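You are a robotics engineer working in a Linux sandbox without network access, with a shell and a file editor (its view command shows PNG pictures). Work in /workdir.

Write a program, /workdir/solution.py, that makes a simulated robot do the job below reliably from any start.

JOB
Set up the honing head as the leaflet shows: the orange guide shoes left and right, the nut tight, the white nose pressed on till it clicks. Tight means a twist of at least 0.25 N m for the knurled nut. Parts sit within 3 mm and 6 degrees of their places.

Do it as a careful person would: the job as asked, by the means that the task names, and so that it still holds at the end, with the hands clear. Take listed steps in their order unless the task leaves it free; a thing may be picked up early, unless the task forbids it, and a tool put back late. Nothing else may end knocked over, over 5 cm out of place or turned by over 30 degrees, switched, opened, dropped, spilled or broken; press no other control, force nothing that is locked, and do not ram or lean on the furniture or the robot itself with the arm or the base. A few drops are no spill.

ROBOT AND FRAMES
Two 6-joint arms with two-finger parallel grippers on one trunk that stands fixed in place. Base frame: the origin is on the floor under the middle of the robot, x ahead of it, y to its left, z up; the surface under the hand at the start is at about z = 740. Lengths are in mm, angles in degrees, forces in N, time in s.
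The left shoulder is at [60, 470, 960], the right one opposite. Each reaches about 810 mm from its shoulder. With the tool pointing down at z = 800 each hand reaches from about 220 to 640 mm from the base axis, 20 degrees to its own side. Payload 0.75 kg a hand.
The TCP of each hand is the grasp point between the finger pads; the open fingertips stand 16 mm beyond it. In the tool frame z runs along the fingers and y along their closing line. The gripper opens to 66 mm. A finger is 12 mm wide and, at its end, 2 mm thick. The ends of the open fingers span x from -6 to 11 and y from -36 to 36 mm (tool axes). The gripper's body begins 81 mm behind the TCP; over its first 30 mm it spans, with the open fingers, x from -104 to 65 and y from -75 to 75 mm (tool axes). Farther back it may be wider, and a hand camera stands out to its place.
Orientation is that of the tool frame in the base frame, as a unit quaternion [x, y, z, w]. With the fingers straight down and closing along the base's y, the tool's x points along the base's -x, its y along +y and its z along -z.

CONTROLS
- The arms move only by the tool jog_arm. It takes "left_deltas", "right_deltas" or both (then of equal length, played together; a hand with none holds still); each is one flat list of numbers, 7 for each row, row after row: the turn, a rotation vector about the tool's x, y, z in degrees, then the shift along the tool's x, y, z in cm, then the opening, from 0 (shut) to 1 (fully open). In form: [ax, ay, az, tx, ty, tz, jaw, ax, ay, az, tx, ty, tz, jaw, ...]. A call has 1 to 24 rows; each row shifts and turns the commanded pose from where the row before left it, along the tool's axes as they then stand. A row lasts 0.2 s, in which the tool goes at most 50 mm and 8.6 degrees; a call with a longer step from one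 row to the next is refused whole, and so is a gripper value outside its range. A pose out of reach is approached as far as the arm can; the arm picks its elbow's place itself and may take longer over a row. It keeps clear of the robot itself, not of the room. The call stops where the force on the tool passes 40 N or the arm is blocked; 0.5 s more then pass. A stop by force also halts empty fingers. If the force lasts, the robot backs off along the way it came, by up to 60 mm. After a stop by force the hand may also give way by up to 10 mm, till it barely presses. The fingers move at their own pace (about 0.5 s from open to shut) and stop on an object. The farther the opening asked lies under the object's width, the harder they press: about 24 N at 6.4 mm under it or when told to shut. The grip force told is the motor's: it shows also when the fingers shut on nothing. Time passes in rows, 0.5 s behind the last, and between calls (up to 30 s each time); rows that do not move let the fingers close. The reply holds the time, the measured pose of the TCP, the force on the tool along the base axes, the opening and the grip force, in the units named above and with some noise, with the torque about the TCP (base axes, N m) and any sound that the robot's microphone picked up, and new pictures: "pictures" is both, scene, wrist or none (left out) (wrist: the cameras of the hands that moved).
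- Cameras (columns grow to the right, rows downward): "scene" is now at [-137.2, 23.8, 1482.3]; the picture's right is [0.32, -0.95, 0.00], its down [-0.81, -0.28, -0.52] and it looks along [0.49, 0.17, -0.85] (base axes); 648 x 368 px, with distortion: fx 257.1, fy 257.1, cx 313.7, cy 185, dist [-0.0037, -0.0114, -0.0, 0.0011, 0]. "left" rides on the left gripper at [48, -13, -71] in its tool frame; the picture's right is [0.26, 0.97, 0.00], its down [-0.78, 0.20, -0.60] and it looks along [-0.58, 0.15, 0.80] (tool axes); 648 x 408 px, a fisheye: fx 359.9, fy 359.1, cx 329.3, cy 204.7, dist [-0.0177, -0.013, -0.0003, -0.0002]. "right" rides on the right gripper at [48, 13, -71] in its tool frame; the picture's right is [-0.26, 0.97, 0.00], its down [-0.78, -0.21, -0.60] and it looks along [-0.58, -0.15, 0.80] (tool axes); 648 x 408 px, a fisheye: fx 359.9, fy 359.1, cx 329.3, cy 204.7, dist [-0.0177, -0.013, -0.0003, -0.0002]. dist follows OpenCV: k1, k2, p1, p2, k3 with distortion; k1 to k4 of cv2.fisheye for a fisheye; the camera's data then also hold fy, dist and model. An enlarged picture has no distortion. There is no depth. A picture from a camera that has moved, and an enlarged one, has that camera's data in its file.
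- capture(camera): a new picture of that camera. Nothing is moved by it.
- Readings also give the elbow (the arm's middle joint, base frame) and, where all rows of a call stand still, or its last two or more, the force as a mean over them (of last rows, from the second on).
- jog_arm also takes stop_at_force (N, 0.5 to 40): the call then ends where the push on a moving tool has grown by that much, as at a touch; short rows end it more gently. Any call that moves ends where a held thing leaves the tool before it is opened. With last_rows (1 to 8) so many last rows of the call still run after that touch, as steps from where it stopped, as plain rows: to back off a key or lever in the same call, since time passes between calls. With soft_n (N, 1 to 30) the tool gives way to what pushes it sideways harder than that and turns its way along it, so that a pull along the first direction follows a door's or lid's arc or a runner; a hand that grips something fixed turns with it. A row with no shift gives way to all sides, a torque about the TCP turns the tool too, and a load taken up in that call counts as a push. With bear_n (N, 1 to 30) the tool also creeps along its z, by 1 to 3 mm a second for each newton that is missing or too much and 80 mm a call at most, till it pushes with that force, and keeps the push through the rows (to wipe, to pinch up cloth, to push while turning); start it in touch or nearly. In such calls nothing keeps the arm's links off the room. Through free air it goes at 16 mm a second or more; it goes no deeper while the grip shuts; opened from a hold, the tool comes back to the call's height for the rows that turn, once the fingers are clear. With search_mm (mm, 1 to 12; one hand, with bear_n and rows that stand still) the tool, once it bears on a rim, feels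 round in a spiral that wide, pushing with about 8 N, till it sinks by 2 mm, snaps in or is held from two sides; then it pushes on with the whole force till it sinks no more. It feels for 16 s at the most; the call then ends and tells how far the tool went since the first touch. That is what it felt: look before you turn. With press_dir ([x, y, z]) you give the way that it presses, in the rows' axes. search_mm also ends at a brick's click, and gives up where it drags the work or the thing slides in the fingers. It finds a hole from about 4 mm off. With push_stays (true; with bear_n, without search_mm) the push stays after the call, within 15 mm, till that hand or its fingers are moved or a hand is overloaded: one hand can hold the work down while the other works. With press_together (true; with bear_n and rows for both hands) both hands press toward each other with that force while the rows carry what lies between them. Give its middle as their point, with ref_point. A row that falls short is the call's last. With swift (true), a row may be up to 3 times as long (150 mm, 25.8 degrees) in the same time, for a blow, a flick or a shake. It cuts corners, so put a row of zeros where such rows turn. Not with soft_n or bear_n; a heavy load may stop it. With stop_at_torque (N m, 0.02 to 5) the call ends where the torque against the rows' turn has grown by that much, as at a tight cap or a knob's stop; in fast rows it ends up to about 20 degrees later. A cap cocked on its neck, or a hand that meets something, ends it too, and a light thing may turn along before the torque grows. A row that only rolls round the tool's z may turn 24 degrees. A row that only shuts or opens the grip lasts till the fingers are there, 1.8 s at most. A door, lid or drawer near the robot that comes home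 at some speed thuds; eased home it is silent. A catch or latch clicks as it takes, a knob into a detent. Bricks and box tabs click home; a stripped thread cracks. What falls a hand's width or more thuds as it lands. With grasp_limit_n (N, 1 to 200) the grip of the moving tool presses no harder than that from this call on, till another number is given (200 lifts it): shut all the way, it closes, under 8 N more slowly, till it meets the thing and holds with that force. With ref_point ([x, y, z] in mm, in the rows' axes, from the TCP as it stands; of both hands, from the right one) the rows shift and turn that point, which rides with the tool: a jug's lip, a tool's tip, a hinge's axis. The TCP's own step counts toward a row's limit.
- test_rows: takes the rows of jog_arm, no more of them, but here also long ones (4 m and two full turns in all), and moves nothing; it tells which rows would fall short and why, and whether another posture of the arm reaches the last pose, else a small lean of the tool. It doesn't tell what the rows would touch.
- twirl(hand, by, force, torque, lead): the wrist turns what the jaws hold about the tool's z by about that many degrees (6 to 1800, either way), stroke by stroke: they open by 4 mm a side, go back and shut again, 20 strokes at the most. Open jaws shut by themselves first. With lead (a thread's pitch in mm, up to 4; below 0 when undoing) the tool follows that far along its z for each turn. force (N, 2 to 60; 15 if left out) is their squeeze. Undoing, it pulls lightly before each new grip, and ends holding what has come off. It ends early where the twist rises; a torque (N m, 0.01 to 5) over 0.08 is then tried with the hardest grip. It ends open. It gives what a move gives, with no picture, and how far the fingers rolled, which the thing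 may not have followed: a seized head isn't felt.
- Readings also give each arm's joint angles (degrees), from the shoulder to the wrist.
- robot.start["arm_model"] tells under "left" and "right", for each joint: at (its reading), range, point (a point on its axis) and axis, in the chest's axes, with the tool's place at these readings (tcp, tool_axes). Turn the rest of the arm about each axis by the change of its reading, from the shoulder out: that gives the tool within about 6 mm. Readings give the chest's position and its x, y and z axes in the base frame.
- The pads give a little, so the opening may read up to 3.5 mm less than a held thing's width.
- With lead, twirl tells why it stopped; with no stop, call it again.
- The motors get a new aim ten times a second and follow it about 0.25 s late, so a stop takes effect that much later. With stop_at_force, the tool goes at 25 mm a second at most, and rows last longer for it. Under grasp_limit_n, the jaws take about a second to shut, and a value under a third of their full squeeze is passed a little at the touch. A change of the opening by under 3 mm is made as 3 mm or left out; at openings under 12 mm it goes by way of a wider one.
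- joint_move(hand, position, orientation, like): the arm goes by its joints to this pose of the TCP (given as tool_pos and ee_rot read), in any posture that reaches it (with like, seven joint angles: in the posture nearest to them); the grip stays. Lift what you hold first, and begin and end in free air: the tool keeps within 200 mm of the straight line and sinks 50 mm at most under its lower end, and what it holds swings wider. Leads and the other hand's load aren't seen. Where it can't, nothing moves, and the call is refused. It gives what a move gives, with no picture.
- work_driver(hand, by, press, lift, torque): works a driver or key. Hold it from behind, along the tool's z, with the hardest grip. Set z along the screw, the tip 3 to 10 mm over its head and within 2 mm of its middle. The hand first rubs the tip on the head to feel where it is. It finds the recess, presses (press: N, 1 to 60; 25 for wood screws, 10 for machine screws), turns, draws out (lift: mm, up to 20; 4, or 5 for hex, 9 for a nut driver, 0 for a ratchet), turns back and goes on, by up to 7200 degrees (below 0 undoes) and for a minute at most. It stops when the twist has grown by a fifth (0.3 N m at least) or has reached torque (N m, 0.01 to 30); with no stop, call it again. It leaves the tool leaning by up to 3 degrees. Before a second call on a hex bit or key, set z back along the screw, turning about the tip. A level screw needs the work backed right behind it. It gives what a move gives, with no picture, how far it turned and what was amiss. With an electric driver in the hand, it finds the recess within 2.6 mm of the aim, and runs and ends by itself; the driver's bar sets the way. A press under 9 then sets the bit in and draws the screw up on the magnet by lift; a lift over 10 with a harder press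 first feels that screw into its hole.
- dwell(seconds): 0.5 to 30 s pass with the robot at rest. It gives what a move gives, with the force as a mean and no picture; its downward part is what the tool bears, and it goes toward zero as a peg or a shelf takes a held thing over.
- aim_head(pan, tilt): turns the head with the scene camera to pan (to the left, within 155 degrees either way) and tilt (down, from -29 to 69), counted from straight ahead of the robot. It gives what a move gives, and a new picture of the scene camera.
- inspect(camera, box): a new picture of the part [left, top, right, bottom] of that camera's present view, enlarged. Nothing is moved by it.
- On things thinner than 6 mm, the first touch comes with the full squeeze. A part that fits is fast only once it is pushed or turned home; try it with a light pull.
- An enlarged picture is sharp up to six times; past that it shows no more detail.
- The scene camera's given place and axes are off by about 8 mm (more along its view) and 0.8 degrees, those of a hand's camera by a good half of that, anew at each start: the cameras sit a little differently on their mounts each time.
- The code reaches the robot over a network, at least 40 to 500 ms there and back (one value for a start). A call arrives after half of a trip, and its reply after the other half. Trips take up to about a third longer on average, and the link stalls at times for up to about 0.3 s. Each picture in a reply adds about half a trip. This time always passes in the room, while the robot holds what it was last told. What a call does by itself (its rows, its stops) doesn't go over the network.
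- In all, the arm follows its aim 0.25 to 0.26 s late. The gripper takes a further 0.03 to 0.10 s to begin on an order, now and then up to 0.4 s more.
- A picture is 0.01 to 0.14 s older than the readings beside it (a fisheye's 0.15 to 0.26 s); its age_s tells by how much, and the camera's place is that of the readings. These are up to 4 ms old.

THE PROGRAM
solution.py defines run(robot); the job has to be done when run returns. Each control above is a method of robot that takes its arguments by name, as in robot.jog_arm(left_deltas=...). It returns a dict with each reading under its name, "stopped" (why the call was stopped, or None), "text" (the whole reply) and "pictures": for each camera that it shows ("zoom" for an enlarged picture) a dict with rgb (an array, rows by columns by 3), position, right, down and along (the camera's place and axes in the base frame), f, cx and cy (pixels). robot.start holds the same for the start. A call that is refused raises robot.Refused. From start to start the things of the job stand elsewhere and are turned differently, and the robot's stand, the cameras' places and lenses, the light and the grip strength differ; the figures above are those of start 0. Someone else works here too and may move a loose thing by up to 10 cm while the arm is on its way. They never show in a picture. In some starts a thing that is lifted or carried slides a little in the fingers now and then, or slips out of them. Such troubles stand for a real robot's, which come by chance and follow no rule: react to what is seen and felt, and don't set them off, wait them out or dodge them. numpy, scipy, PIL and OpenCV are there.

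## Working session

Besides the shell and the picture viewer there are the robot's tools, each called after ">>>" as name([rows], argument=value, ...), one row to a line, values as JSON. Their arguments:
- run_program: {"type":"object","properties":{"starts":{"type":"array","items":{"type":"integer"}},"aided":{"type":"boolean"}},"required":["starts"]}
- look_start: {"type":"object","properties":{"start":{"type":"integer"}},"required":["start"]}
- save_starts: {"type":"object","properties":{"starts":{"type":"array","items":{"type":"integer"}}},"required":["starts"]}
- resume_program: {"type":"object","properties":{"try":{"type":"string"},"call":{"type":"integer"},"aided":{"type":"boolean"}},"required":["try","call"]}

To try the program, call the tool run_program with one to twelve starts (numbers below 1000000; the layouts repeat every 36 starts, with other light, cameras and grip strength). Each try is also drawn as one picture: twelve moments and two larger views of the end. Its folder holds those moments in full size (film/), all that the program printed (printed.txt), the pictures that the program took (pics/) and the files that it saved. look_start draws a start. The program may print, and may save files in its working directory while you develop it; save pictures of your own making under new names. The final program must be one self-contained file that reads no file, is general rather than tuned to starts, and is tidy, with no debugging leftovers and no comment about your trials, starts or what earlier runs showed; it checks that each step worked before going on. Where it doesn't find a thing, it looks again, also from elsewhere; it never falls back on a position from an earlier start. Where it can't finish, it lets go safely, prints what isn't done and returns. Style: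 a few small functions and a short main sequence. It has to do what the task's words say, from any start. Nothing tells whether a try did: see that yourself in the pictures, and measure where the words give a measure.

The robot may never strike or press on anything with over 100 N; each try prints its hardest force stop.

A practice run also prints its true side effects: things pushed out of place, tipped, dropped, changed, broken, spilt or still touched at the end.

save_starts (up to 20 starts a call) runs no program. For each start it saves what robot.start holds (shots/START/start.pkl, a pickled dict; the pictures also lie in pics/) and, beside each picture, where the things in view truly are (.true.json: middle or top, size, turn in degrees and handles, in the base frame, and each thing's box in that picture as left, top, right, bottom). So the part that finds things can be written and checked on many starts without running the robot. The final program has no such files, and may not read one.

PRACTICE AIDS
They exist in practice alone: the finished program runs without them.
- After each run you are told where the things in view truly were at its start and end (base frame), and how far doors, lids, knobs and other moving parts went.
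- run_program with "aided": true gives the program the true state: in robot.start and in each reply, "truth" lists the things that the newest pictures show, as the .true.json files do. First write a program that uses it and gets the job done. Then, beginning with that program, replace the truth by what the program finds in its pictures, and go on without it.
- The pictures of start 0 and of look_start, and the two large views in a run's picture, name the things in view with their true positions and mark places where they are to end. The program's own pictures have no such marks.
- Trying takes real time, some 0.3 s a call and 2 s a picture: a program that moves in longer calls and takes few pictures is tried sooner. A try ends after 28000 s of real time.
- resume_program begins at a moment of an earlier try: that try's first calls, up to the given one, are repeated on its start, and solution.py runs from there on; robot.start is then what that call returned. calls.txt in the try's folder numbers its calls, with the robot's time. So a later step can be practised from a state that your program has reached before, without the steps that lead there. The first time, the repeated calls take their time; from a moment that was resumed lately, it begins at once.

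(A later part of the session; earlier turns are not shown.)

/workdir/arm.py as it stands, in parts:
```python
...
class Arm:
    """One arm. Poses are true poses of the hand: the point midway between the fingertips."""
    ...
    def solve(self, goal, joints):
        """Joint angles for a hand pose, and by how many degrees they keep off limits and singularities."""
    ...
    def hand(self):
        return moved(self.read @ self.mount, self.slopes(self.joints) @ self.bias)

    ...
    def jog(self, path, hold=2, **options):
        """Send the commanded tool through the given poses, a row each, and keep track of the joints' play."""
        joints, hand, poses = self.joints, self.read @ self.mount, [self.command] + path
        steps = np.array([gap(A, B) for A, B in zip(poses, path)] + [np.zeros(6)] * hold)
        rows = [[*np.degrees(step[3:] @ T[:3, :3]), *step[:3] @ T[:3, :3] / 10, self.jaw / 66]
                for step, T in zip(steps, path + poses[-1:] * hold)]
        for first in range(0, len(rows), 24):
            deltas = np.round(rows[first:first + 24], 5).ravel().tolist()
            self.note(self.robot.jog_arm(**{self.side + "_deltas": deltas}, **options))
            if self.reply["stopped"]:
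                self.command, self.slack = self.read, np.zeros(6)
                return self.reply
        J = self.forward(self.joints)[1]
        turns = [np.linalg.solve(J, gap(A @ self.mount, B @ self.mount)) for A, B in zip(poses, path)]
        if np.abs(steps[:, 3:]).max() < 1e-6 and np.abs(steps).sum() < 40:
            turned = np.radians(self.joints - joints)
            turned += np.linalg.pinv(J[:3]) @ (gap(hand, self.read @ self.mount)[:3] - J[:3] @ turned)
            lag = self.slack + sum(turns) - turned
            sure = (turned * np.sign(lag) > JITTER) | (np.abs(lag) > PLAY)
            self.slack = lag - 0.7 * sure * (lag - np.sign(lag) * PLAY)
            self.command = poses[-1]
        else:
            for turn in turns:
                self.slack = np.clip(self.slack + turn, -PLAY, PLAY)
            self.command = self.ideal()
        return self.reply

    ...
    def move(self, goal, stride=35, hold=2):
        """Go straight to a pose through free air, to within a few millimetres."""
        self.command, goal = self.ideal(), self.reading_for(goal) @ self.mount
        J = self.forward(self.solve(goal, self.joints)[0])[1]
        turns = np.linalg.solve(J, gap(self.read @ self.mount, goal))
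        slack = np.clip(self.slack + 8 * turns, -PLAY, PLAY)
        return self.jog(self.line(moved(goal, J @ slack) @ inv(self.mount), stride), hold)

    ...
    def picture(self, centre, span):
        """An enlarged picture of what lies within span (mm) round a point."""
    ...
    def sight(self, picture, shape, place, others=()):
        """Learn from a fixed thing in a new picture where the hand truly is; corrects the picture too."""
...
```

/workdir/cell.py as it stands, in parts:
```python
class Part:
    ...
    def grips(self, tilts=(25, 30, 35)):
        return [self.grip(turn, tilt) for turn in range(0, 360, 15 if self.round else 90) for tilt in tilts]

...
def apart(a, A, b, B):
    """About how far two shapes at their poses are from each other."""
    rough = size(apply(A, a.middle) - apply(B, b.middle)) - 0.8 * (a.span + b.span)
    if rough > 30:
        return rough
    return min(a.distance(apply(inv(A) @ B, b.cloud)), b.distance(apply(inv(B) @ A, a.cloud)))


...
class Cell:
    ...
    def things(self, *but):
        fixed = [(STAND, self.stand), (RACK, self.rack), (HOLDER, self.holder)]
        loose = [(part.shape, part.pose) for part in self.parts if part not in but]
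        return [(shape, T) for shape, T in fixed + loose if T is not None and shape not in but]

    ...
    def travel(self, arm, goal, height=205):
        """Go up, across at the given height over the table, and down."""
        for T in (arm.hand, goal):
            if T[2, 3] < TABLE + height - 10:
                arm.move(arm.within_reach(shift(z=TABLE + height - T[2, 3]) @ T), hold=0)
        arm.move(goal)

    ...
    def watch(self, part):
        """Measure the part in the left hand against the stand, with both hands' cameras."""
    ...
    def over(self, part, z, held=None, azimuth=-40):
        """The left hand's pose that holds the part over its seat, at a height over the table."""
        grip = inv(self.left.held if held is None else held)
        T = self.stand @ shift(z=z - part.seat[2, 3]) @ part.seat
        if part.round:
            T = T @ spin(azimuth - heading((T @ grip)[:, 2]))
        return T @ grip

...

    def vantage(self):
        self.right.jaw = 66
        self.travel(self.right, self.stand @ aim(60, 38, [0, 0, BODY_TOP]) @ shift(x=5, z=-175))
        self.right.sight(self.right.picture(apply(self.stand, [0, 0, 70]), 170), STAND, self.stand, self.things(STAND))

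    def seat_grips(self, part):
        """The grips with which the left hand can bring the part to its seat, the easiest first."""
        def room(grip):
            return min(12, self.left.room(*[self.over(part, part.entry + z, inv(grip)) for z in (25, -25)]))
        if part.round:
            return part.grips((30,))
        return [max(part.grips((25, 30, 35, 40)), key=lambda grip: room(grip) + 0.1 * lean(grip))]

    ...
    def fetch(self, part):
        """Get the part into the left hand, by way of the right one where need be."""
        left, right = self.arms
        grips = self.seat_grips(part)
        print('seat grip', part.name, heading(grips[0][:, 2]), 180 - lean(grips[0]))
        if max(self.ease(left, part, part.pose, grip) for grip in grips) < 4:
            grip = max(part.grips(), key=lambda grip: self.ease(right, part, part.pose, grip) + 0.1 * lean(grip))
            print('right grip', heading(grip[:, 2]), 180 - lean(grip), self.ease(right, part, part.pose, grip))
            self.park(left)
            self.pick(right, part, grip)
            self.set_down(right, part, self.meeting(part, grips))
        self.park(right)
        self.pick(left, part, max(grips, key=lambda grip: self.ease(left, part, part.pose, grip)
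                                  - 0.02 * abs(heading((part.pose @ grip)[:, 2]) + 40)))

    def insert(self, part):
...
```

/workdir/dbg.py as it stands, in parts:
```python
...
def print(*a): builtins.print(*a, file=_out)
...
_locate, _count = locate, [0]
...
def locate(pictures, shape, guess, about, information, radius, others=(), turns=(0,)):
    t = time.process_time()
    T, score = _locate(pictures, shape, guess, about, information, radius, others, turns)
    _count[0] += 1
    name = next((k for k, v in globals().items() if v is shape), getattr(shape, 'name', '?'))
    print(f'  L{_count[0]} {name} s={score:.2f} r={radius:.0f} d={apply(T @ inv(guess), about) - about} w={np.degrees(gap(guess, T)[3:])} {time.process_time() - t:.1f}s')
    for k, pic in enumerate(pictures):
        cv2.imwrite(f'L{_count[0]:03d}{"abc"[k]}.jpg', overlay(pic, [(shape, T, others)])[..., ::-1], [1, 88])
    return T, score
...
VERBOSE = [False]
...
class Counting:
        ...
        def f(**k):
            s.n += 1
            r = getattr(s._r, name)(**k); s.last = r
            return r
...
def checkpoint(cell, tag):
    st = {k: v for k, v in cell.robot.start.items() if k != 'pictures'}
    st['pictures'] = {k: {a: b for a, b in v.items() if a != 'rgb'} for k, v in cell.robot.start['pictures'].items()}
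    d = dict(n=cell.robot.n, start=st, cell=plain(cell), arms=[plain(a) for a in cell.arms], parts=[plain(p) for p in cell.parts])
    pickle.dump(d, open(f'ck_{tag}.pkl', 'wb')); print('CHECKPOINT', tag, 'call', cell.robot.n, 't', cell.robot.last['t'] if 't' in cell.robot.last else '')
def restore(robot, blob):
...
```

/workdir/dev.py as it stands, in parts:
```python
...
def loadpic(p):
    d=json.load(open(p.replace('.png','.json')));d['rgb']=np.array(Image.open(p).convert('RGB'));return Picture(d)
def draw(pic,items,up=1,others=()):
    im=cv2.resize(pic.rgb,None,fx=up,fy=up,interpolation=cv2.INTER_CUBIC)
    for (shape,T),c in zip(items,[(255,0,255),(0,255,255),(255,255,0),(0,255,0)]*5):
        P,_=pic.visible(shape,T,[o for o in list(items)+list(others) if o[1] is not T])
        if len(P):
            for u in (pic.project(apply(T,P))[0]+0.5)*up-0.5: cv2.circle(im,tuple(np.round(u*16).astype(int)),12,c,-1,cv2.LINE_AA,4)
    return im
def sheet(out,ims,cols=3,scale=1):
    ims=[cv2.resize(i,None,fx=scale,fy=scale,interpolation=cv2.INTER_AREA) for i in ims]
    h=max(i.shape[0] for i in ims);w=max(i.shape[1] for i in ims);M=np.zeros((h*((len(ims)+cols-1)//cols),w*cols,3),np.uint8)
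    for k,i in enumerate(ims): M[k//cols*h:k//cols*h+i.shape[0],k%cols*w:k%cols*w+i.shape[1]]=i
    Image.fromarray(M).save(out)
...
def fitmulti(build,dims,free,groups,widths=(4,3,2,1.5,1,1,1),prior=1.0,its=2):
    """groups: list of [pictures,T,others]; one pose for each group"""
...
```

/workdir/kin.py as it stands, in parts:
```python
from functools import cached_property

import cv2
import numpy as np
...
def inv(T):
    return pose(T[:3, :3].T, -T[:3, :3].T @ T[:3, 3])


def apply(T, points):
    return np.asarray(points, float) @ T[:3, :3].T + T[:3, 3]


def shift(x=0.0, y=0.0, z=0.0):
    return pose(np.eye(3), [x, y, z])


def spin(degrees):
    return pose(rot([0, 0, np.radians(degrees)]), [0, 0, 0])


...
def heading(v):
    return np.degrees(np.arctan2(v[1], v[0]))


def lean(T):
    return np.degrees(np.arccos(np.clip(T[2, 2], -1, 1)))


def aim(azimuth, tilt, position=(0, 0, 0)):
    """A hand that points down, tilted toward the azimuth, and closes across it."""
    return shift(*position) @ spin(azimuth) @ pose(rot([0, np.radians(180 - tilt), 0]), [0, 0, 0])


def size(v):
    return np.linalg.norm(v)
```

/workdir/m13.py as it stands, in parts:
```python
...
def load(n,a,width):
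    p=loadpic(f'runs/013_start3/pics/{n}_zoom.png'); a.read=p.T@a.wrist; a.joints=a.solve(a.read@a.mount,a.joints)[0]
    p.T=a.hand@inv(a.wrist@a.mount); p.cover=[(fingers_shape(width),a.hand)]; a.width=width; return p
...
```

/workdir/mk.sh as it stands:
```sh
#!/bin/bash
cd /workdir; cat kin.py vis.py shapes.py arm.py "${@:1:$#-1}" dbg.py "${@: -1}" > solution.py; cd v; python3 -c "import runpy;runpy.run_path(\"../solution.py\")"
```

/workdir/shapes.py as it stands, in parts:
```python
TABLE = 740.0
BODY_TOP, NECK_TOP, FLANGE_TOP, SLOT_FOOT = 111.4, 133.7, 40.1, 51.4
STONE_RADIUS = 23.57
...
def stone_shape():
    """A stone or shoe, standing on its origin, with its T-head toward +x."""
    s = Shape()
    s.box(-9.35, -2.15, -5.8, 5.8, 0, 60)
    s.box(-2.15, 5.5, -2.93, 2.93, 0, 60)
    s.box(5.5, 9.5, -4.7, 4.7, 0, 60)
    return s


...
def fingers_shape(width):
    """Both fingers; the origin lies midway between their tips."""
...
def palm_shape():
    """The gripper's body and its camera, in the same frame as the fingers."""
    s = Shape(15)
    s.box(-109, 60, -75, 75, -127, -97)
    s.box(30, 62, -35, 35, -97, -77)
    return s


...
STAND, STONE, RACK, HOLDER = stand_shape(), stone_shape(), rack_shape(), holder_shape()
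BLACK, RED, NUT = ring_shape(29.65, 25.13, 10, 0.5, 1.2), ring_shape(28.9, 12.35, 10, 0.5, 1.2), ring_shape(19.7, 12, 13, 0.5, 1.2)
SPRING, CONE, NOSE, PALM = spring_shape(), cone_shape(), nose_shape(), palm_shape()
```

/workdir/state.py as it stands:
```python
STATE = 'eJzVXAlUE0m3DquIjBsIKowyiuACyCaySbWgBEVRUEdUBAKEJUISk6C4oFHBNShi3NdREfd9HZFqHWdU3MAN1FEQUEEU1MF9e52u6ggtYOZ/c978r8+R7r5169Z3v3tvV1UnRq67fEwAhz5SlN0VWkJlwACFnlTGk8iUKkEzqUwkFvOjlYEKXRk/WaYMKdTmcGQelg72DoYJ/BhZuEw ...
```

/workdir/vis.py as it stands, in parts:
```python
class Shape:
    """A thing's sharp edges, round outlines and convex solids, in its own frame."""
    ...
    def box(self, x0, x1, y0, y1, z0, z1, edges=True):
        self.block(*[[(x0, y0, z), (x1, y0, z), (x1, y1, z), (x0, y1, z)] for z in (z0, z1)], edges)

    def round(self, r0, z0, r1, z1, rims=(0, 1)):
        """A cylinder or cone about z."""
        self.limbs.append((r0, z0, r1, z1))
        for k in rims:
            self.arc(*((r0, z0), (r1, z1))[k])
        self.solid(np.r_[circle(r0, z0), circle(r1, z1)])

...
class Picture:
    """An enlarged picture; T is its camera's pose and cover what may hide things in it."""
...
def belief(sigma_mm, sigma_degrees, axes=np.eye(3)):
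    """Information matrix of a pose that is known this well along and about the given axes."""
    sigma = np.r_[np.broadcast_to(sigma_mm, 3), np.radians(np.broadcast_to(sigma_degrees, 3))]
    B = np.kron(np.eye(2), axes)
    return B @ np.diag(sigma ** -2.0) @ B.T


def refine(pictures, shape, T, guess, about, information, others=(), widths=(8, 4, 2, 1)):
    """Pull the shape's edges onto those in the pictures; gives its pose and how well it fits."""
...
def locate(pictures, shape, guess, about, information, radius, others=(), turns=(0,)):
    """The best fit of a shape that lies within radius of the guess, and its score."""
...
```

View /workdir/v/a.png

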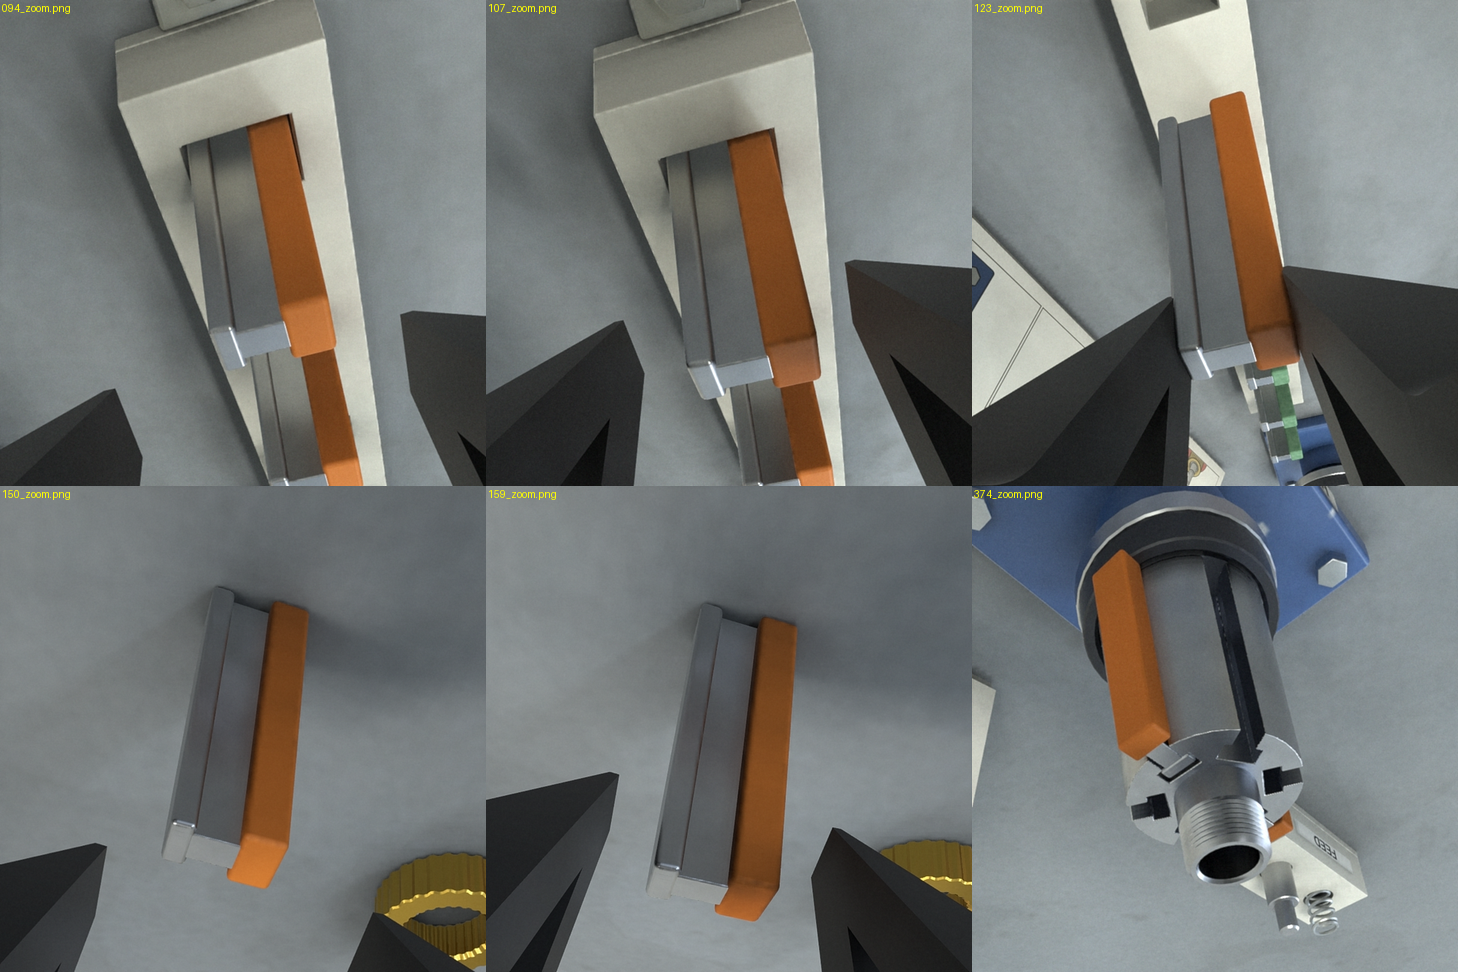

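View /workdir/v/b.png

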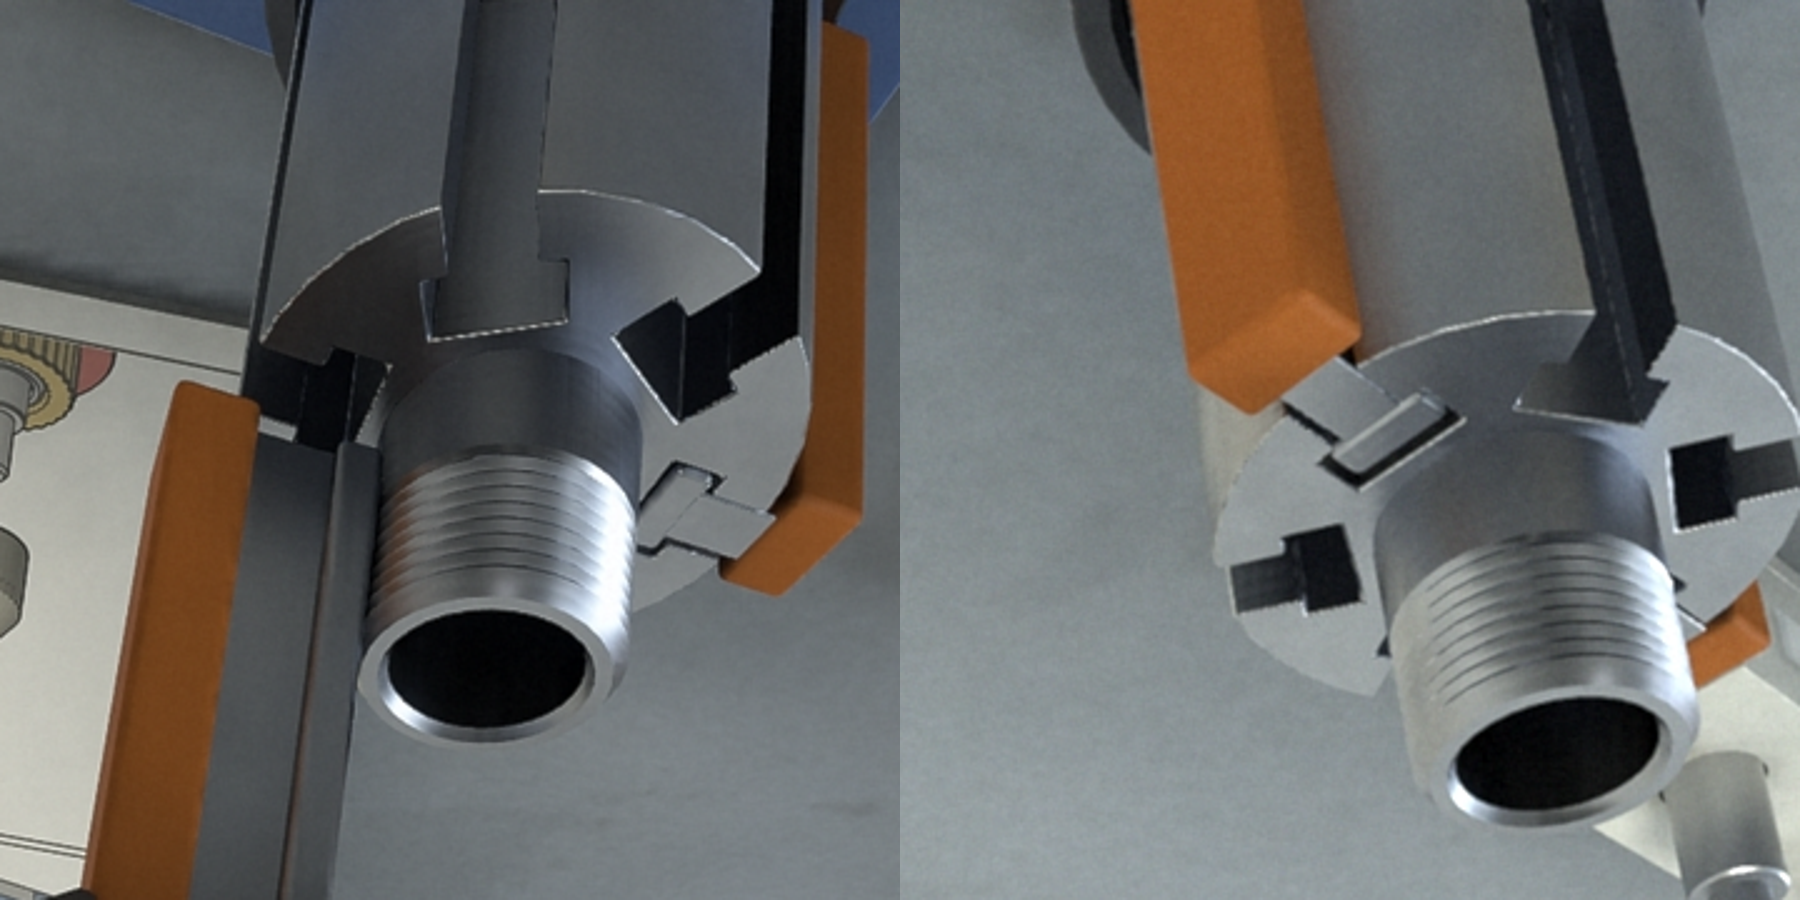

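```bash
cd /workdir; sed -n '195,330p' runs/020_start3/log.txt | grep '^    [lr] #' | cut -c1-170 | head -50; cat > m14.py <<'EOF'
exec(open('dev.py').read()); exec(open('arm.py').read()); exec(open('cell.py').read())
d=pickle.load(open('runs/020_start3/ck_hover2.pkl','rb'))
class R: start=d['start']
arms=[Arm(R,s) for s in ('left','right')]
for a,s in zip(arms,d['arms']): a.__dict__.update(s)
L,Rr=arms
print(L.joints,L.hand,Rr.hand,d['cell']['stand'][:3,3],sep='\n')
for a in (PALM,fingers_shape(18)):
  for b in (PALM,fingers_shape(66)): print(apart(a,L.hand,b,Rr.hand))
for n in ('273','279','280','281','283','284'):
    p=loadpic(f'runs/020_start3/pics/{n}_zoom.png'); print(n,(p.T@L.wrist@L.mount)[:3,3],(p.T@Rr.wrist@Rr.mount)[:3,3])
print((L.read@L.mount)[:3,3])
EOF
python3 m14.py
```

```text
    l #220 at [272.5   7.8 856.5] cmd [ -9.7  -2.5 -72.1] s [ 1.  1.  1. -1. -1.  1.] F [0.5, -1.3, 2.8] 2.75 w 34.8 
    l #222 at [292.4  -1.4 817.1] cmd [ 26.9 -14.1 -34.4] s [-1.  1. -1. -1. -1.  1.] F [-2.1, 6.3, 3.0] 2.59 w 34.8 
    l #224 at [311.7 -16.9 800. ] cmd [ 20.  -13.3 -17.3] s [-1.  1. -1. -1. -1.  1.] F [-2.3, 5.7, 2.9] 3.03 w 34.8 
    l #225 at [311.3 -16.4 799.6] cmd [1.7 0.2 5.4] s [-1.2  0.2 -0.9 -1.  -0.8 -0.7] F [-1.8, 3.3, -1.7] -0.72 w 34.8 
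    l #226 at [312.8 -16.7 800.6] cmd [0.9 0.3 1.5] s [-1.   0.  -0.8 -2.5 -1.   1. ] F [-0.8, 3.4, -1.5] -1.84 w 34.8 
    l #227 at [313.1 -15.1 796.2] cmd [ -4.    7.7 -15.8] s [-0.2  1.   1.1 -2.6 -1.3  1.6] F [0.1, -0.6, 1.8] 2.73 w 34.8 
    l #228 at [313.1 -14.5 791.8] cmd [ 1.7  0.  -3.2] s [-0.9  1.   0.7 -2.  -1.   1.6] F [-1.4, 0.7, 2.2] 3.3 w 34.8 
    l #229 at [313.3 -16.3 792.3] cmd [ 1.9 -4.8  2.5] s [-1.   1.  -0.8 -1.4 -1.   0.4] F [-3.3, 7.5, 2.4] 2.19 w 34.8 
    l #230 at [313.6 -16.1 791.2] cmd [-4.1 -1.8 -1.2] s [ 0.8  1.  -0.7 -1.1 -0.5  1.3] F [-2.6, 6.2, 2.7] 3.38 w 34.8 
    l #231 at [313.2 -16.3 790.9] cmd [ 1.3 -0.4  4.9] s [ 0.3  0.3 -0.7  1.   0.  -1. ] F [0.1, 4.3, -0.3] 0.16 w 34.8 
    l #233 at [313.2 -16.4 791.2] cmd [0. 0. 0.] s [ 0.1  0.4 -0.8 -0.3 -0.4 -1. ] F [-1.5, 4.2, -0.1] -0.1 w 18.0 
    l #234 at [313.5 -15.6 837.5] cmd [ 1.4 -1.5 55.6] s [-0.2 -1.  -1.   1.   1.  -1. ] F [0.2, 1.4, -4.9] -5.22 w 18.0 
    l #236 at [313.  -11.5 944. ] cmd [ -1.4   2.5 106.5] s [-0.5 -1.  -1.   1.   1.  -1. ] F [-0.2, 1.2, -5.8] -5.8 w 18.0 
    l #237 at [545.4  -7.5 934.2] cmd [226.2  26.1 -25.5] s [-1.  1. -1.  1.  1. -1.] F [1.0, -2.2, 0.5] -0.16 w 18.0 
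    r #238 at [ 329.  -443.7  945.3] cmd [ 5.1  0.4 22.8] s [-1. -1. -1. -1.  1.  1.] F [0.2, -1.1, -4.1] -4.1 w 66.0 
    r #239 at [512.9 -70.3 952.3] cmd [145.3 394.3  28.7] s [ 1.  1. -1.  1.  1. -1.] F [-8.6, -7.4, -1.5] -0.49 w 66.0 
    l #243 at [547.9  20.8 922.2] cmd [-20.6   0.6  -0.9] s [ 1. -1.  1. -1. -1.  1.] F [8.0, 1.4, -1.9] 3.32 w 18.0 
    l #246 at [547.5  21.2 921.4] cmd [-2.1 -1.9 -4.4] s [ 1.3 -0.7  1.3 -0.8 -1.7  1.7] F [4.2, 4.8, -0.9] -1.27 w 18.0 
    l #247 at [548.2  20.5 921.8] cmd [-1.3 -1.1 -3.3] s [ 1.2 -0.6  1.3 -0.7 -1.1  1. ] F [12.3, -4.6, 1.5] 2.05 w 18.0 
    l #248 at [548.8  19.8 920. ] cmd [-1.3 -1.4 -4.4] s [ 1.3 -0.3  1.  -0.7  1.2 -0.2] F [15.8, -7.7, 3.9] 4.41 w 18.0 
    l #249 at [548.8  19.6 919.3] cmd [-1.  -1.  -4.7] s [ 1.2 -0.   1.2 -1.2 -0.8  0.9] F [4.8, 7.5, 1.8] 2.57 w 18.0 
    l #250 at [548.8  19.6 919.2] cmd [-1.2 -0.5 -1.4] s [ 1.2 -0.2  1.3 -1.1 -1.4  1.1] F [11.2, -0.1, 4.6] 4.12 w 18.0 
    l #251 at [548.7  19.4 917.1] cmd [-1.2 -0.5 -0.8] s [ 1.2 -0.2  1.  -0.3  1.2 -0.8] F [16.0, -7.2, 5.7] 5.84 w 18.0 
    l #254 at [548.4  16.7 910.7] cmd [ -3.7  -5.6 -14.3] s [ 1.  1. -1.  1.  1. -1.] F [-0.7, 15.2, 4.3] 4.75 w 18.0 
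    l #257 at [547.4  17.  906.1] cmd [-2.5  0.3  0.3] s [ 1.2  0.6 -1.1  0.1  2.1 -0.9] F [17.0, -6.0, 6.3] 7.58 w 18.0 
    l #260 at [545.4  18.6 905.4] cmd [-5.1  0.1 10. ] s [ 1. -1.  1.  1.  1. -1.] F [22.6, -8.4, 0.5] 0.57 w 18.0 
    l #263 at [545.5  18.5 905.2] cmd [-1.4 -2.2 -6.3] s [ 1.2 -0.4  1.1 -1.2 -1.8  0.8] F [14.6, 1.7, 2.4] 1.25 w 18.0 
    l #264 at [545.4  18.6 905.2] cmd [-1.7 -1.3 -1.6] s [ 1.3 -0.3  1.1 -1.2 -1.5  0.9] F [19.6, -6.1, 3.9] 3.01 w 18.0 
    l #265 at [545.3  18.5 904.9] cmd [-1.5 -1.3 -2.1] s [ 1.3 -0.2  1.2 -1.4 -1.4  1.2] F [18.7, -4.9, 3.6] 4.09 w 18.0 
    l #266 at [544.8  18.5 904.4] cmd [-1.5 -1.3 -1.9] s [ 1.3  0.2  0.9 -1.8  0.1  1.2] F [20.3, -7.7, 6.3] 6.44 w 18.0 
    l #269 at [544.9  17.7 903.8] cmd [ 0.3 -4.   0.3] s [ 1.  1. -1.  1.  1. -1.] F [0.7, 16.9, 0.0] 0.27 w 18.0 
    l #272 at [544.8  17.8 903.4] cmd [-1.5 -2.4 -0.9] s [ 1.2  1.  -0.9 -0.6 -1.1 -0.1] F [1.6, 16.5, -0.3] 1.18 w 18.0 
    l #273 at [544.8  17.8 903.4] cmd [-0.9 -1.2 -0.2] s [ 1.2  1.  -1.1 -0.8 -0.5  0.1] F [1.6, 17.2, 1.5] 1.41 w 18.0 
    l #274 at [544.8  17.8 903.3] cmd [-1.  -1.3 -0.4] s [ 1.2  1.1 -1.1 -1.   0.1  0.3] F [6.7, 12.0, 2.7] 2.82 w 18.0 
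    l #275 at [544.9  17.7 903.2] cmd [-1.  -1.4 -0.2] s [ 1.2  1.1 -1.1 -1.   0.9  0.4] F [1.9, 17.9, 2.9] 2.78 w 18.0 
    l #276 at [544.9  17.7 903.2] cmd [-0.8 -1.6 -0.1] s [ 1.2  1.1 -1.3 -0.6  1.2  0.3] F [6.5, 13.3, 3.2] 2.72 w 18.0 
    l #277 at [545.   17.7 903.1] cmd [-1.5 -1.1 -3.2] s [ 1.2  0.9  1.   0.4 -2.1  1.1] F [1.8, 19.1, 4.3] 4.43 w 18.0 
    l #278 at [545.   17.7 903. ] cmd [-1.2 -1.2 -0.9] s [ 1.2  1.   1.   1.  -1.3  1.1] F [7.6, 13.4, 4.2] 4.81 w 18.0 
    l #279 at [545.   17.5 902.2] cmd [-1.4 -1.1 -0.1] s [ 1.3  1.   0.8  0.5  1.1 -0.3] F [18.5, -1.1, 6.9] 7.25 w 18.0 
    l #282 at [544.3  17.4 902.4] cmd [ 4.5  2.5 23.7] s [-1. -1.  1.  1. -1. -1.] F [23.7, -8.0, -0.4] -0.31 w 18.0 
[ 52.5  63.2  15.6 -32.4  77.8  54.3]
[[ -0.76  -0.02   0.65 545.37]
 [ -0.03   1.    -0.    -7.51]
 [ -0.65  -0.02  -0.76 934.16]
 [  0.     0.     0.     1.  ]]
[[ -0.41  -0.86   0.3  516.79]
 [ -0.7    0.5    0.51 -72.04]
 [ -0.59  -0.    -0.81 956.59]
 [  0.     0.     0.     1.  ]]
[543.25  38.58 740.  ]
-14.286995113077694
-13.105915228111783
50.53819964768407
6.7436126966130985
273 [330.56  -1.56 837.63] [322.11   2.28 835.23]
279 [523.07 -57.98 952.15] [516.16 -64.53 951.08]
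280 [522.3  -57.04 951.98] [515.4  -63.61 950.91]
281 [570.86  27.71 923.26] [561.57  26.4  921.26]
283 [506.43 -41.92 949.62] [499.79 -48.77 948.63]
284 [559.24  37.82 919.77] [550.05  36.34 917.49]
[556.46   9.03 932.17]
```

```bash
cd /workdir
python3 - <<'EOF'
s=open('/workdir/arm.py').read()
s=s.replace("for step, T in zip(steps, path + poses[-1:] * hold)]","for step, T in zip(steps, poses + poses[-1:] * hold)]")
open('/workdir/arm.py','w').write(s)
s=open('/workdir/vis.py').read()
s=s.replace('''    def round(self''','''    def soft_box(self, x0, x1, y0, y1, z0, z1, r):
        """A box whose edges are rounded to the radius r."""
        corners = np.array(list(product((x0 + r, x1 - r), (y0 + r, y1 - r), (z0 + r, z1 - r))))
        for a, b in combinations(corners, 2):
            if (a != b).sum() == 1:
                self.wires.append((np.linspace(a, b, int(size(b - a) / self.spacing + 1.63)), r))
        ways = np.array([way for way in product((-1, 0, 1), repeat=3) if 0 < np.abs(way).sum() < 3])
        ways = ways / np.linalg.norm(ways, axis=1, keepdims=True)
        self.solids.append(np.c_[ways, -(corners @ ways.T).max(0) - 0.95 * r])

    def round(self''')
open('/workdir/vis.py','w').write(s)
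s=open('/workdir/kin.py').read()
s=s.replace("from functools import cached_property\n","from functools import cached_property\nfrom itertools import combinations, product\n")
open('/workdir/kin.py','w').write(s)
EOF
cat > m15.py <<'EOF'
exec(open('dev.py').read()); exec(open('arm.py').read()); exec(open('cell.py').read())
d=pickle.load(open('runs/020_start3/ck_hover1.pkl','rb'))
class R: start=d['start']
arms=[Arm(R,s) for s in ('left','right')]
def use(tag):
    d=pickle.load(open(f'runs/020_start3/ck_{tag}.pkl','rb'))
    for a,s in zip(arms,d['arms']): a.__dict__.update(s)
stand=d['cell']['stand']; L,Rr=arms
def load(n,a,width):
    p=loadpic(f'runs/020_start3/pics/{n}_zoom.png'); a.read=p.T@a.wrist; a.joints=a.solve(a.read@a.mount,a.joints)[0]
    p.T=a.hand@inv(a.wrist@a.mount); p.cover=[(fingers_shape(width),a.hand)]; a.width=width; return p
groups=[]
ring=[(BLACK,stand@shift(z=40.1))]
for tag,pairs in (('hover1',(('170','171'),('173','174'))),('hover2',(('280','281'),('283','284'),('298','299'),('307','308'),('338','339')))):
  use(tag)
  for r,l in pairs:
    pl=load(l,L,18); pr=load(r,Rr,66); G=L.hand@L.held; pr.cover+=[(fingers_shape(18),L.hand),(PALM,L.hand)]
    print(L.sight(pl,STAND,stand,[(STONE,G)]+ring),Rr.sight(pr,STAND,stand,[(STONE,G)]+ring))
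    G=L.hand@L.held
    T,s=locate([pl,pr],STONE,G,G[:3,3],belief(2,2),4,[(STAND,stand)]); print(l,T[:3,3]-stand[:3,3],s)
    groups.append([[pl,pr],T,[(STAND,stand)]])
use('hover1')
for n in ('148','150','159'):
    p=load(n,L,34.8); G=shift(318.5,-30,740)@spin(-120); T,s=locate([p],STONE,G,G[:3,3],belief(5,3),15); print(n,T[:3,3],s); groups.append([[p],T,[]])
def build(x0,x1,x2,x3,b,w,h,r1,r2,zw,zh,top):
    s=Shape(); s.soft_box(x0,x1,-b,b,0,top,r1); s.box(x1-0.5,x2+0.5,-w,w,zw,top-zw); s.soft_box(x2,x3,-h,h,zh,top-zh,r2); return s
dims=dict(x0=-9.5,x1=-2.3,x2=5.5,x3=9.5,b=6,w=3,h=5,r1=1,r2=0.8,zw=0,zh=0,top=60)
dims=fitmulti(build,dims,[k for k in dims if k!='x3'],groups,widths=(3,2,1.5,1,1))
S=build(**dims)
for g in groups:
    print(g[1][:3,3]-stand[:3,3],lean(g[1]),[ (refine([p],S,g[1],g[1],g[1][:3,3],belief(1.5,2),g[2],(2,1,1))[0][:3,3]-g[1][:3,3]) for p in g[0]])
sheet('v/a.png',[draw(p,[(S,g[1])],1) for g in (groups[1],groups[5],groups[8],groups[9]) for p in g[0]],3,1)
EOF
python3 m15.py
```

```text
True True
171 [ -2.95  23.79 157.14] 0.6981287581057792
True True
174 [  3.75  21.17 123.34] 0.7622716233101567
True True
281 [ 15.27 -27.06 134.14] 0.722105955089981
True True
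284 [  6.79 -20.7  130.49] 0.7631502802512753
True True
299 [  4.91 -22.19 115.75] 0.754092608293177
True True
308 [  1.85 -21.38 114.33] 0.7540295909599034
True True
339 [ -0.04 -21.14 112.55] 0.7392934982601511
148 [318.85 -29.47 740.72] 0.8171988074475366
150 [319.18 -30.29 740.58] 0.7624363683425306
159 [319.23 -30.31 740.62] 0.7358188472480174
{'x0': -9.28, 'x1': -1.66, 'x2': 5.56, 'x3': 9.5, 'b': 5.82, 'w': 2.81, 'h': 4.39, 'r1': 0.87, 'r2': 0.02, 'zw': 0.3, 'zh': 0.15, 'top': 59.49} [0.82 0.73 0.83 0.76 0.79 0.81 0.82 0.81 0.84 0.81 0.85 0.81 0.85 0.82 0.8  0.75 0.72]
[ -2.99  23.95 156.88] 0.44550957193965385 [array([ 0.13,  0.  , -0.25]), array([ 0.43,  1.08, -0.69])]
[  3.3   21.18 123.89] 0.6208329164161162 [array([-0.01, -0.01, -0.  ]), array([-0.23, -0.51,  0.35])]
[ 15.04 -27.17 134.73] 1.7488211775087297 [array([-0.77, -0.16,  0.55]), array([0.27, 0.48, 0.36])]
[  6.25 -20.89 130.98] 3.930878810502631 [array([-0.29, -0.05,  0.23]), array([-0.11, -0.12,  0.26])]
[  4.41 -22.34 116.23] 0.339124870535027 [array([-0.2 , -0.05,  0.19]), array([-0.17, -0.24,  0.39])]
[  1.48 -21.51 114.83] 0.7441273122668653 [array([-0.13, -0.04,  0.05]), array([-0.05, -0.06,  0.26])]
[ -0.3  -21.31 112.98] 1.046623376206758 [array([-0.02, -0.01, -0.01]), array([ 0.15,  0.21, -0.21])]
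[-225.55  -67.14    2.48] 0.10817173377457093 [array([-0.11,  0.06,  0.2 ])]
[-225.45  -68.2     2.34] 0.15567937208097224 [array([-0.04,  0.01,  0.03])]
[-225.33  -68.27    2.11] 0.03543564561026785 [array([-0.05, -0.01,  0.  ])]
```

View /workdir/v/a.png

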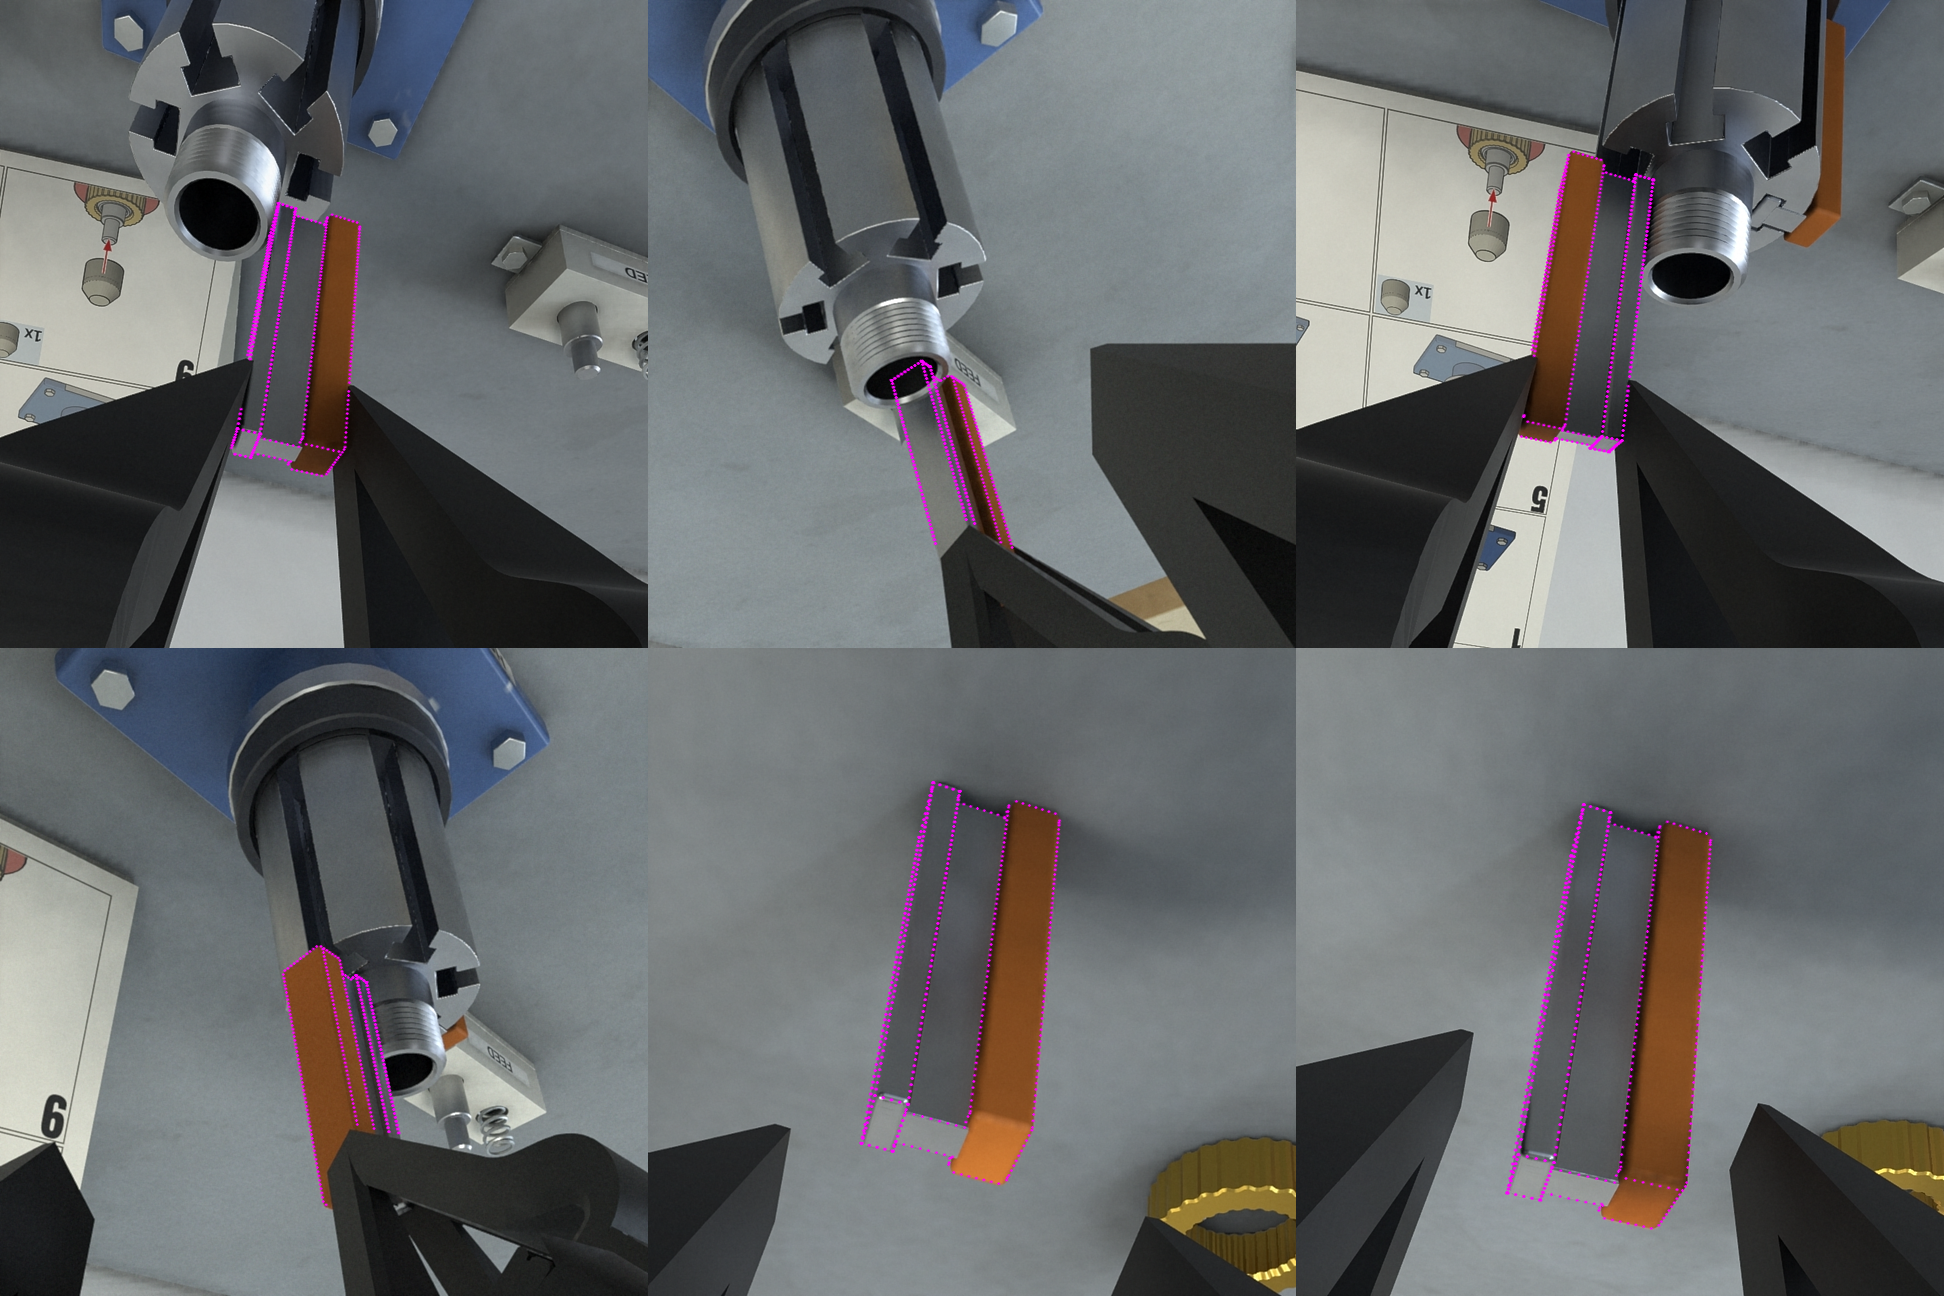

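```bash
cd /workdir; python3 - <<'EOF'
s=open('/workdir/shapes.py').read()
s=s.replace("""    s.box(-9.35, -2.15, -5.8, 5.8, 0, 60)
    s.box(-2.15, 5.5, -2.93, 2.93, 0, 60)
    s.box(5.5, 9.5, -4.7, 4.7, 0, 60)
""","""    s.soft_box(-9.28, -1.66, -5.82, 5.82, 0, 59.5, 0.87)
    s.box(-2.15, 6.05, -2.81, 2.81, 0.3, 59.2)
    s.box(5.56, 9.5, -4.4, 4.4, 0.15, 59.35)
""").replace("111.4, 133.7, 40.1, 51.4","111.4, 133.7, 40.1, 50.5")
s=s.replace("""    s.box(30, 62, -35, 35, -97, -77)
""","""    s.box(30, 62, -35, 35, -97, -77)
    s.box(-50, 50, -50, 50, -260, -127)
""").replace("s = Shape(15)","s = Shape(8)")
open('/workdir/shapes.py','w').write(s)
s=open('/workdir/cell.py').read()
i=s.index("    def vantage(self)");j=s.index("    def seat_grips")
s=s[:i]+'''    def vantage(self, part):
        """Bring the right hand's camera to where it sees the seat and is out of the left hand's way."""
        right = self.right
        lefts = [self.over(part, z) for z in (part.entry + 40, part.entry, part.entry - 35)]

        def merit(view):
            azimuth, back = view
            T = self.stand @ aim(azimuth, 38, [0, 0, BODY_TOP]) @ shift(x=5, z=-back)
            near = min(apart(a, T, b, hand) for a in (PALM, fingers_shape(66))
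                       for b in (PALM, fingers_shape(40)) for hand in lefts)
            return min(near - 25, 2 * right.room(T) - 10, 0) - 0.05 * back - 0.05 * abs(azimuth - 60), T
        right.jaw = 66
        m, goal = max(map(merit, product((45, 60, 75, 90, 105), (175, 200, 225))), key=lambda pair: pair[0])
        print('vantage', m, heading(goal[:, 2]), goal[:3, 3])
        self.travel(right, goal @ shift(z=-30))
        right.move(goal)
        right.sight(right.picture(apply(self.stand, [0, 0, 70]), 170), STAND, self.stand, self.things(STAND))

'''+s[j:]
s=s.replace("""        print('seat grip', part.name, heading(grips[0][:, 2]), 180 - lean(grips[0]))""","""        print('seat grip', part.name, heading(grips[0][:, 2]), 180 - lean(grips[0]))""")
s=s.replace("return min(12, self.left.room(*[self.over(part, part.entry + z, inv(grip)) for z in (25, -25)]))","return min(10, self.left.room(*[self.over(part, part.entry + z, inv(grip)) for z in (35, 0, -25)]))")
open('/workdir/cell.py','w').write(s)
s=open('/workdir/dbg.py').read()
s=s.replace("""    for k, pic in enumerate(pictures):
        cv2""","""    pickle.dump(dict(name=name, T=T, pics=[dict(T=p.T, k=p.k, cover=[(getattr(a, 'width', None), b) for a, b in p.cover]) for p in pictures],
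                     others=[(next(k for k, v in globals().items() if v is a), b) for a, b in others]), open(f'L{_count[0]:03d}.pkl', 'wb'))
    for k, pic in enumerate(pictures):
        cv2""")
s+='''_init, _k = Picture.__init__, [0]
def init(self, data):
    _init(self, data); self.k = _k[0]; _k[0] += 1
Picture.__init__ = init
_fs = fingers_shape
def fingers_shape(width):
    s = _fs(width); s.width = width; return s
'''
open('/workdir/dbg.py','w').write(s)
EOF
cat >> dev.py <<'EOF'
def loadfit(run,n):
    """pictures, pose, others of a locate call"""
    d=pickle.load(open(f'{run}/L{n:03d}.pkl','rb')); files=sorted(glob.glob(run+'/pics/*_zoom.png'),key=lambda f:int(f.split('/')[-1].split('_')[0])); pics=[]
    for q in d['pics']:
        p=loadpic(files[q['k']]); p.T=q['T']; p.cover=[(PALM if w is None else fingers_shape(w),T) for w,T in q['cover']]; pics.append(p)
    return [pics,d['T'],[(globals()[a],T) for a,T in d['others']]]
EOF
cat > e13.py <<'EOF'


def run(robot):
    robot = Counting(robot)
    cell = restore(robot, STATE); L, R = cell.arms
    cell.parts[0].pose = cell.stand @ cell.parts[0].seat
    VERBOSE[0] = True
    for k in range(1, 8):
        part = cell.parts[k]
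        cell.fetch(part)
        cell.travel(L, cell.over(part, max(146, part.entry + 22)))
        cell.vantage(part)
        checkpoint(cell, f'hover{k}')
        if k == 7: cell.watch(part); break
        cell.insert(part)
        R.picture(apply(cell.stand, [0, 0, 90]), 130)
        checkpoint(cell, f'done{k}')
EOF
./mk.sh cell.py state.py e13.py
```

```text
(no output)
```

>>> resume_program(try="019_start3", call=68)

```text
start 3: the program crashed; ended at 703 s after 432 calls; force stops 0; side effects: none; picture: runs/021_start3/film.png
truly, at the start (base frame, mm): lower keeper ring middle [546.0, 192.0, 745.0], turned -122.0 degrees; honing stone middle [580.0, -88.0, 774.0], turned 180.0 degrees; honing stone middle [580.0, -133.0, 774.0], turned 180.0 degrees; honing stone middle [580.0, -178.0, 774.0], turned 180.0 degrees; honing stone middle [580.0, -223.0, 774.0], turned 180.0 degrees; guide shoe middle [580.0, -268.0, 774.0], turned 180.0 degrees; guide shoe middle [580.0, -313.0, 774.0], turned 180.0 degrees; return spring middle [620.0, 262.0, 767.0], turned -90.0 degrees; feed cone middle [620.0, 218.0, 775.0], turned -90.0 degrees; upper keeper ring middle [423.0, 218.0, 745.0], turned -77.0 degrees; knurled nut middle [418.0, 13.0, 746.0], turned -89.0 degrees; pilot nose middle [420.0, -183.0, 753.0], turned -93.0 degrees
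truly, at the end (base frame, mm): lower keeper ring middle [550.0, 50.0, 785.0], turned -162.0 degrees; honing stone middle [580.0, -88.0, 774.0], turned 180.0 degrees; honing stone middle [628.0, -34.0, 746.0], turned -7.0 degrees; honing stone middle [571.0, 62.0, 820.0], turned 30.0 degrees; honing stone middle [349.0, 19.0, 746.0], turned 123.0 degrees; guide shoe middle [550.0, 27.0, 820.0], turned -91.0 degrees; guide shoe middle [550.0, 74.0, 820.0], turned 90.0 degrees; return spring middle [620.0, 262.0, 767.0], turned -90.0 degrees; feed cone middle [620.0, 218.0, 775.0], turned -90.0 degrees; knurled nut middle [418.0, 13.0, 746.0], turned -89.0 degrees; pilot nose middle [420.0, -183.0, 753.0], turned -93.0 degrees
Traceback (most recent call last):
  File "solution.py", line 1122, in run
    cell.fetch(part)
    ~~~~~~~~~~^^^^^^
  File "solution.py", line 972, in fetch
    self.pick(left, part, max(grips, key=lambda grip: self.ease(left, part, part.pose, grip)
    ~~~~~~~~~^^^^^^^^^^^^^^^^^^^^^^^^^^^^^^^^^^^^^^^^^^^^^^^^^^^^^^^^^^^^^^^^^^^^^^^^^^^^^^^
  File "solution.py", line 854, in pick
    raise Trouble(f"the fingers missed the {part.name}")
<run_path>.Trouble: the fingers missed the stone
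```

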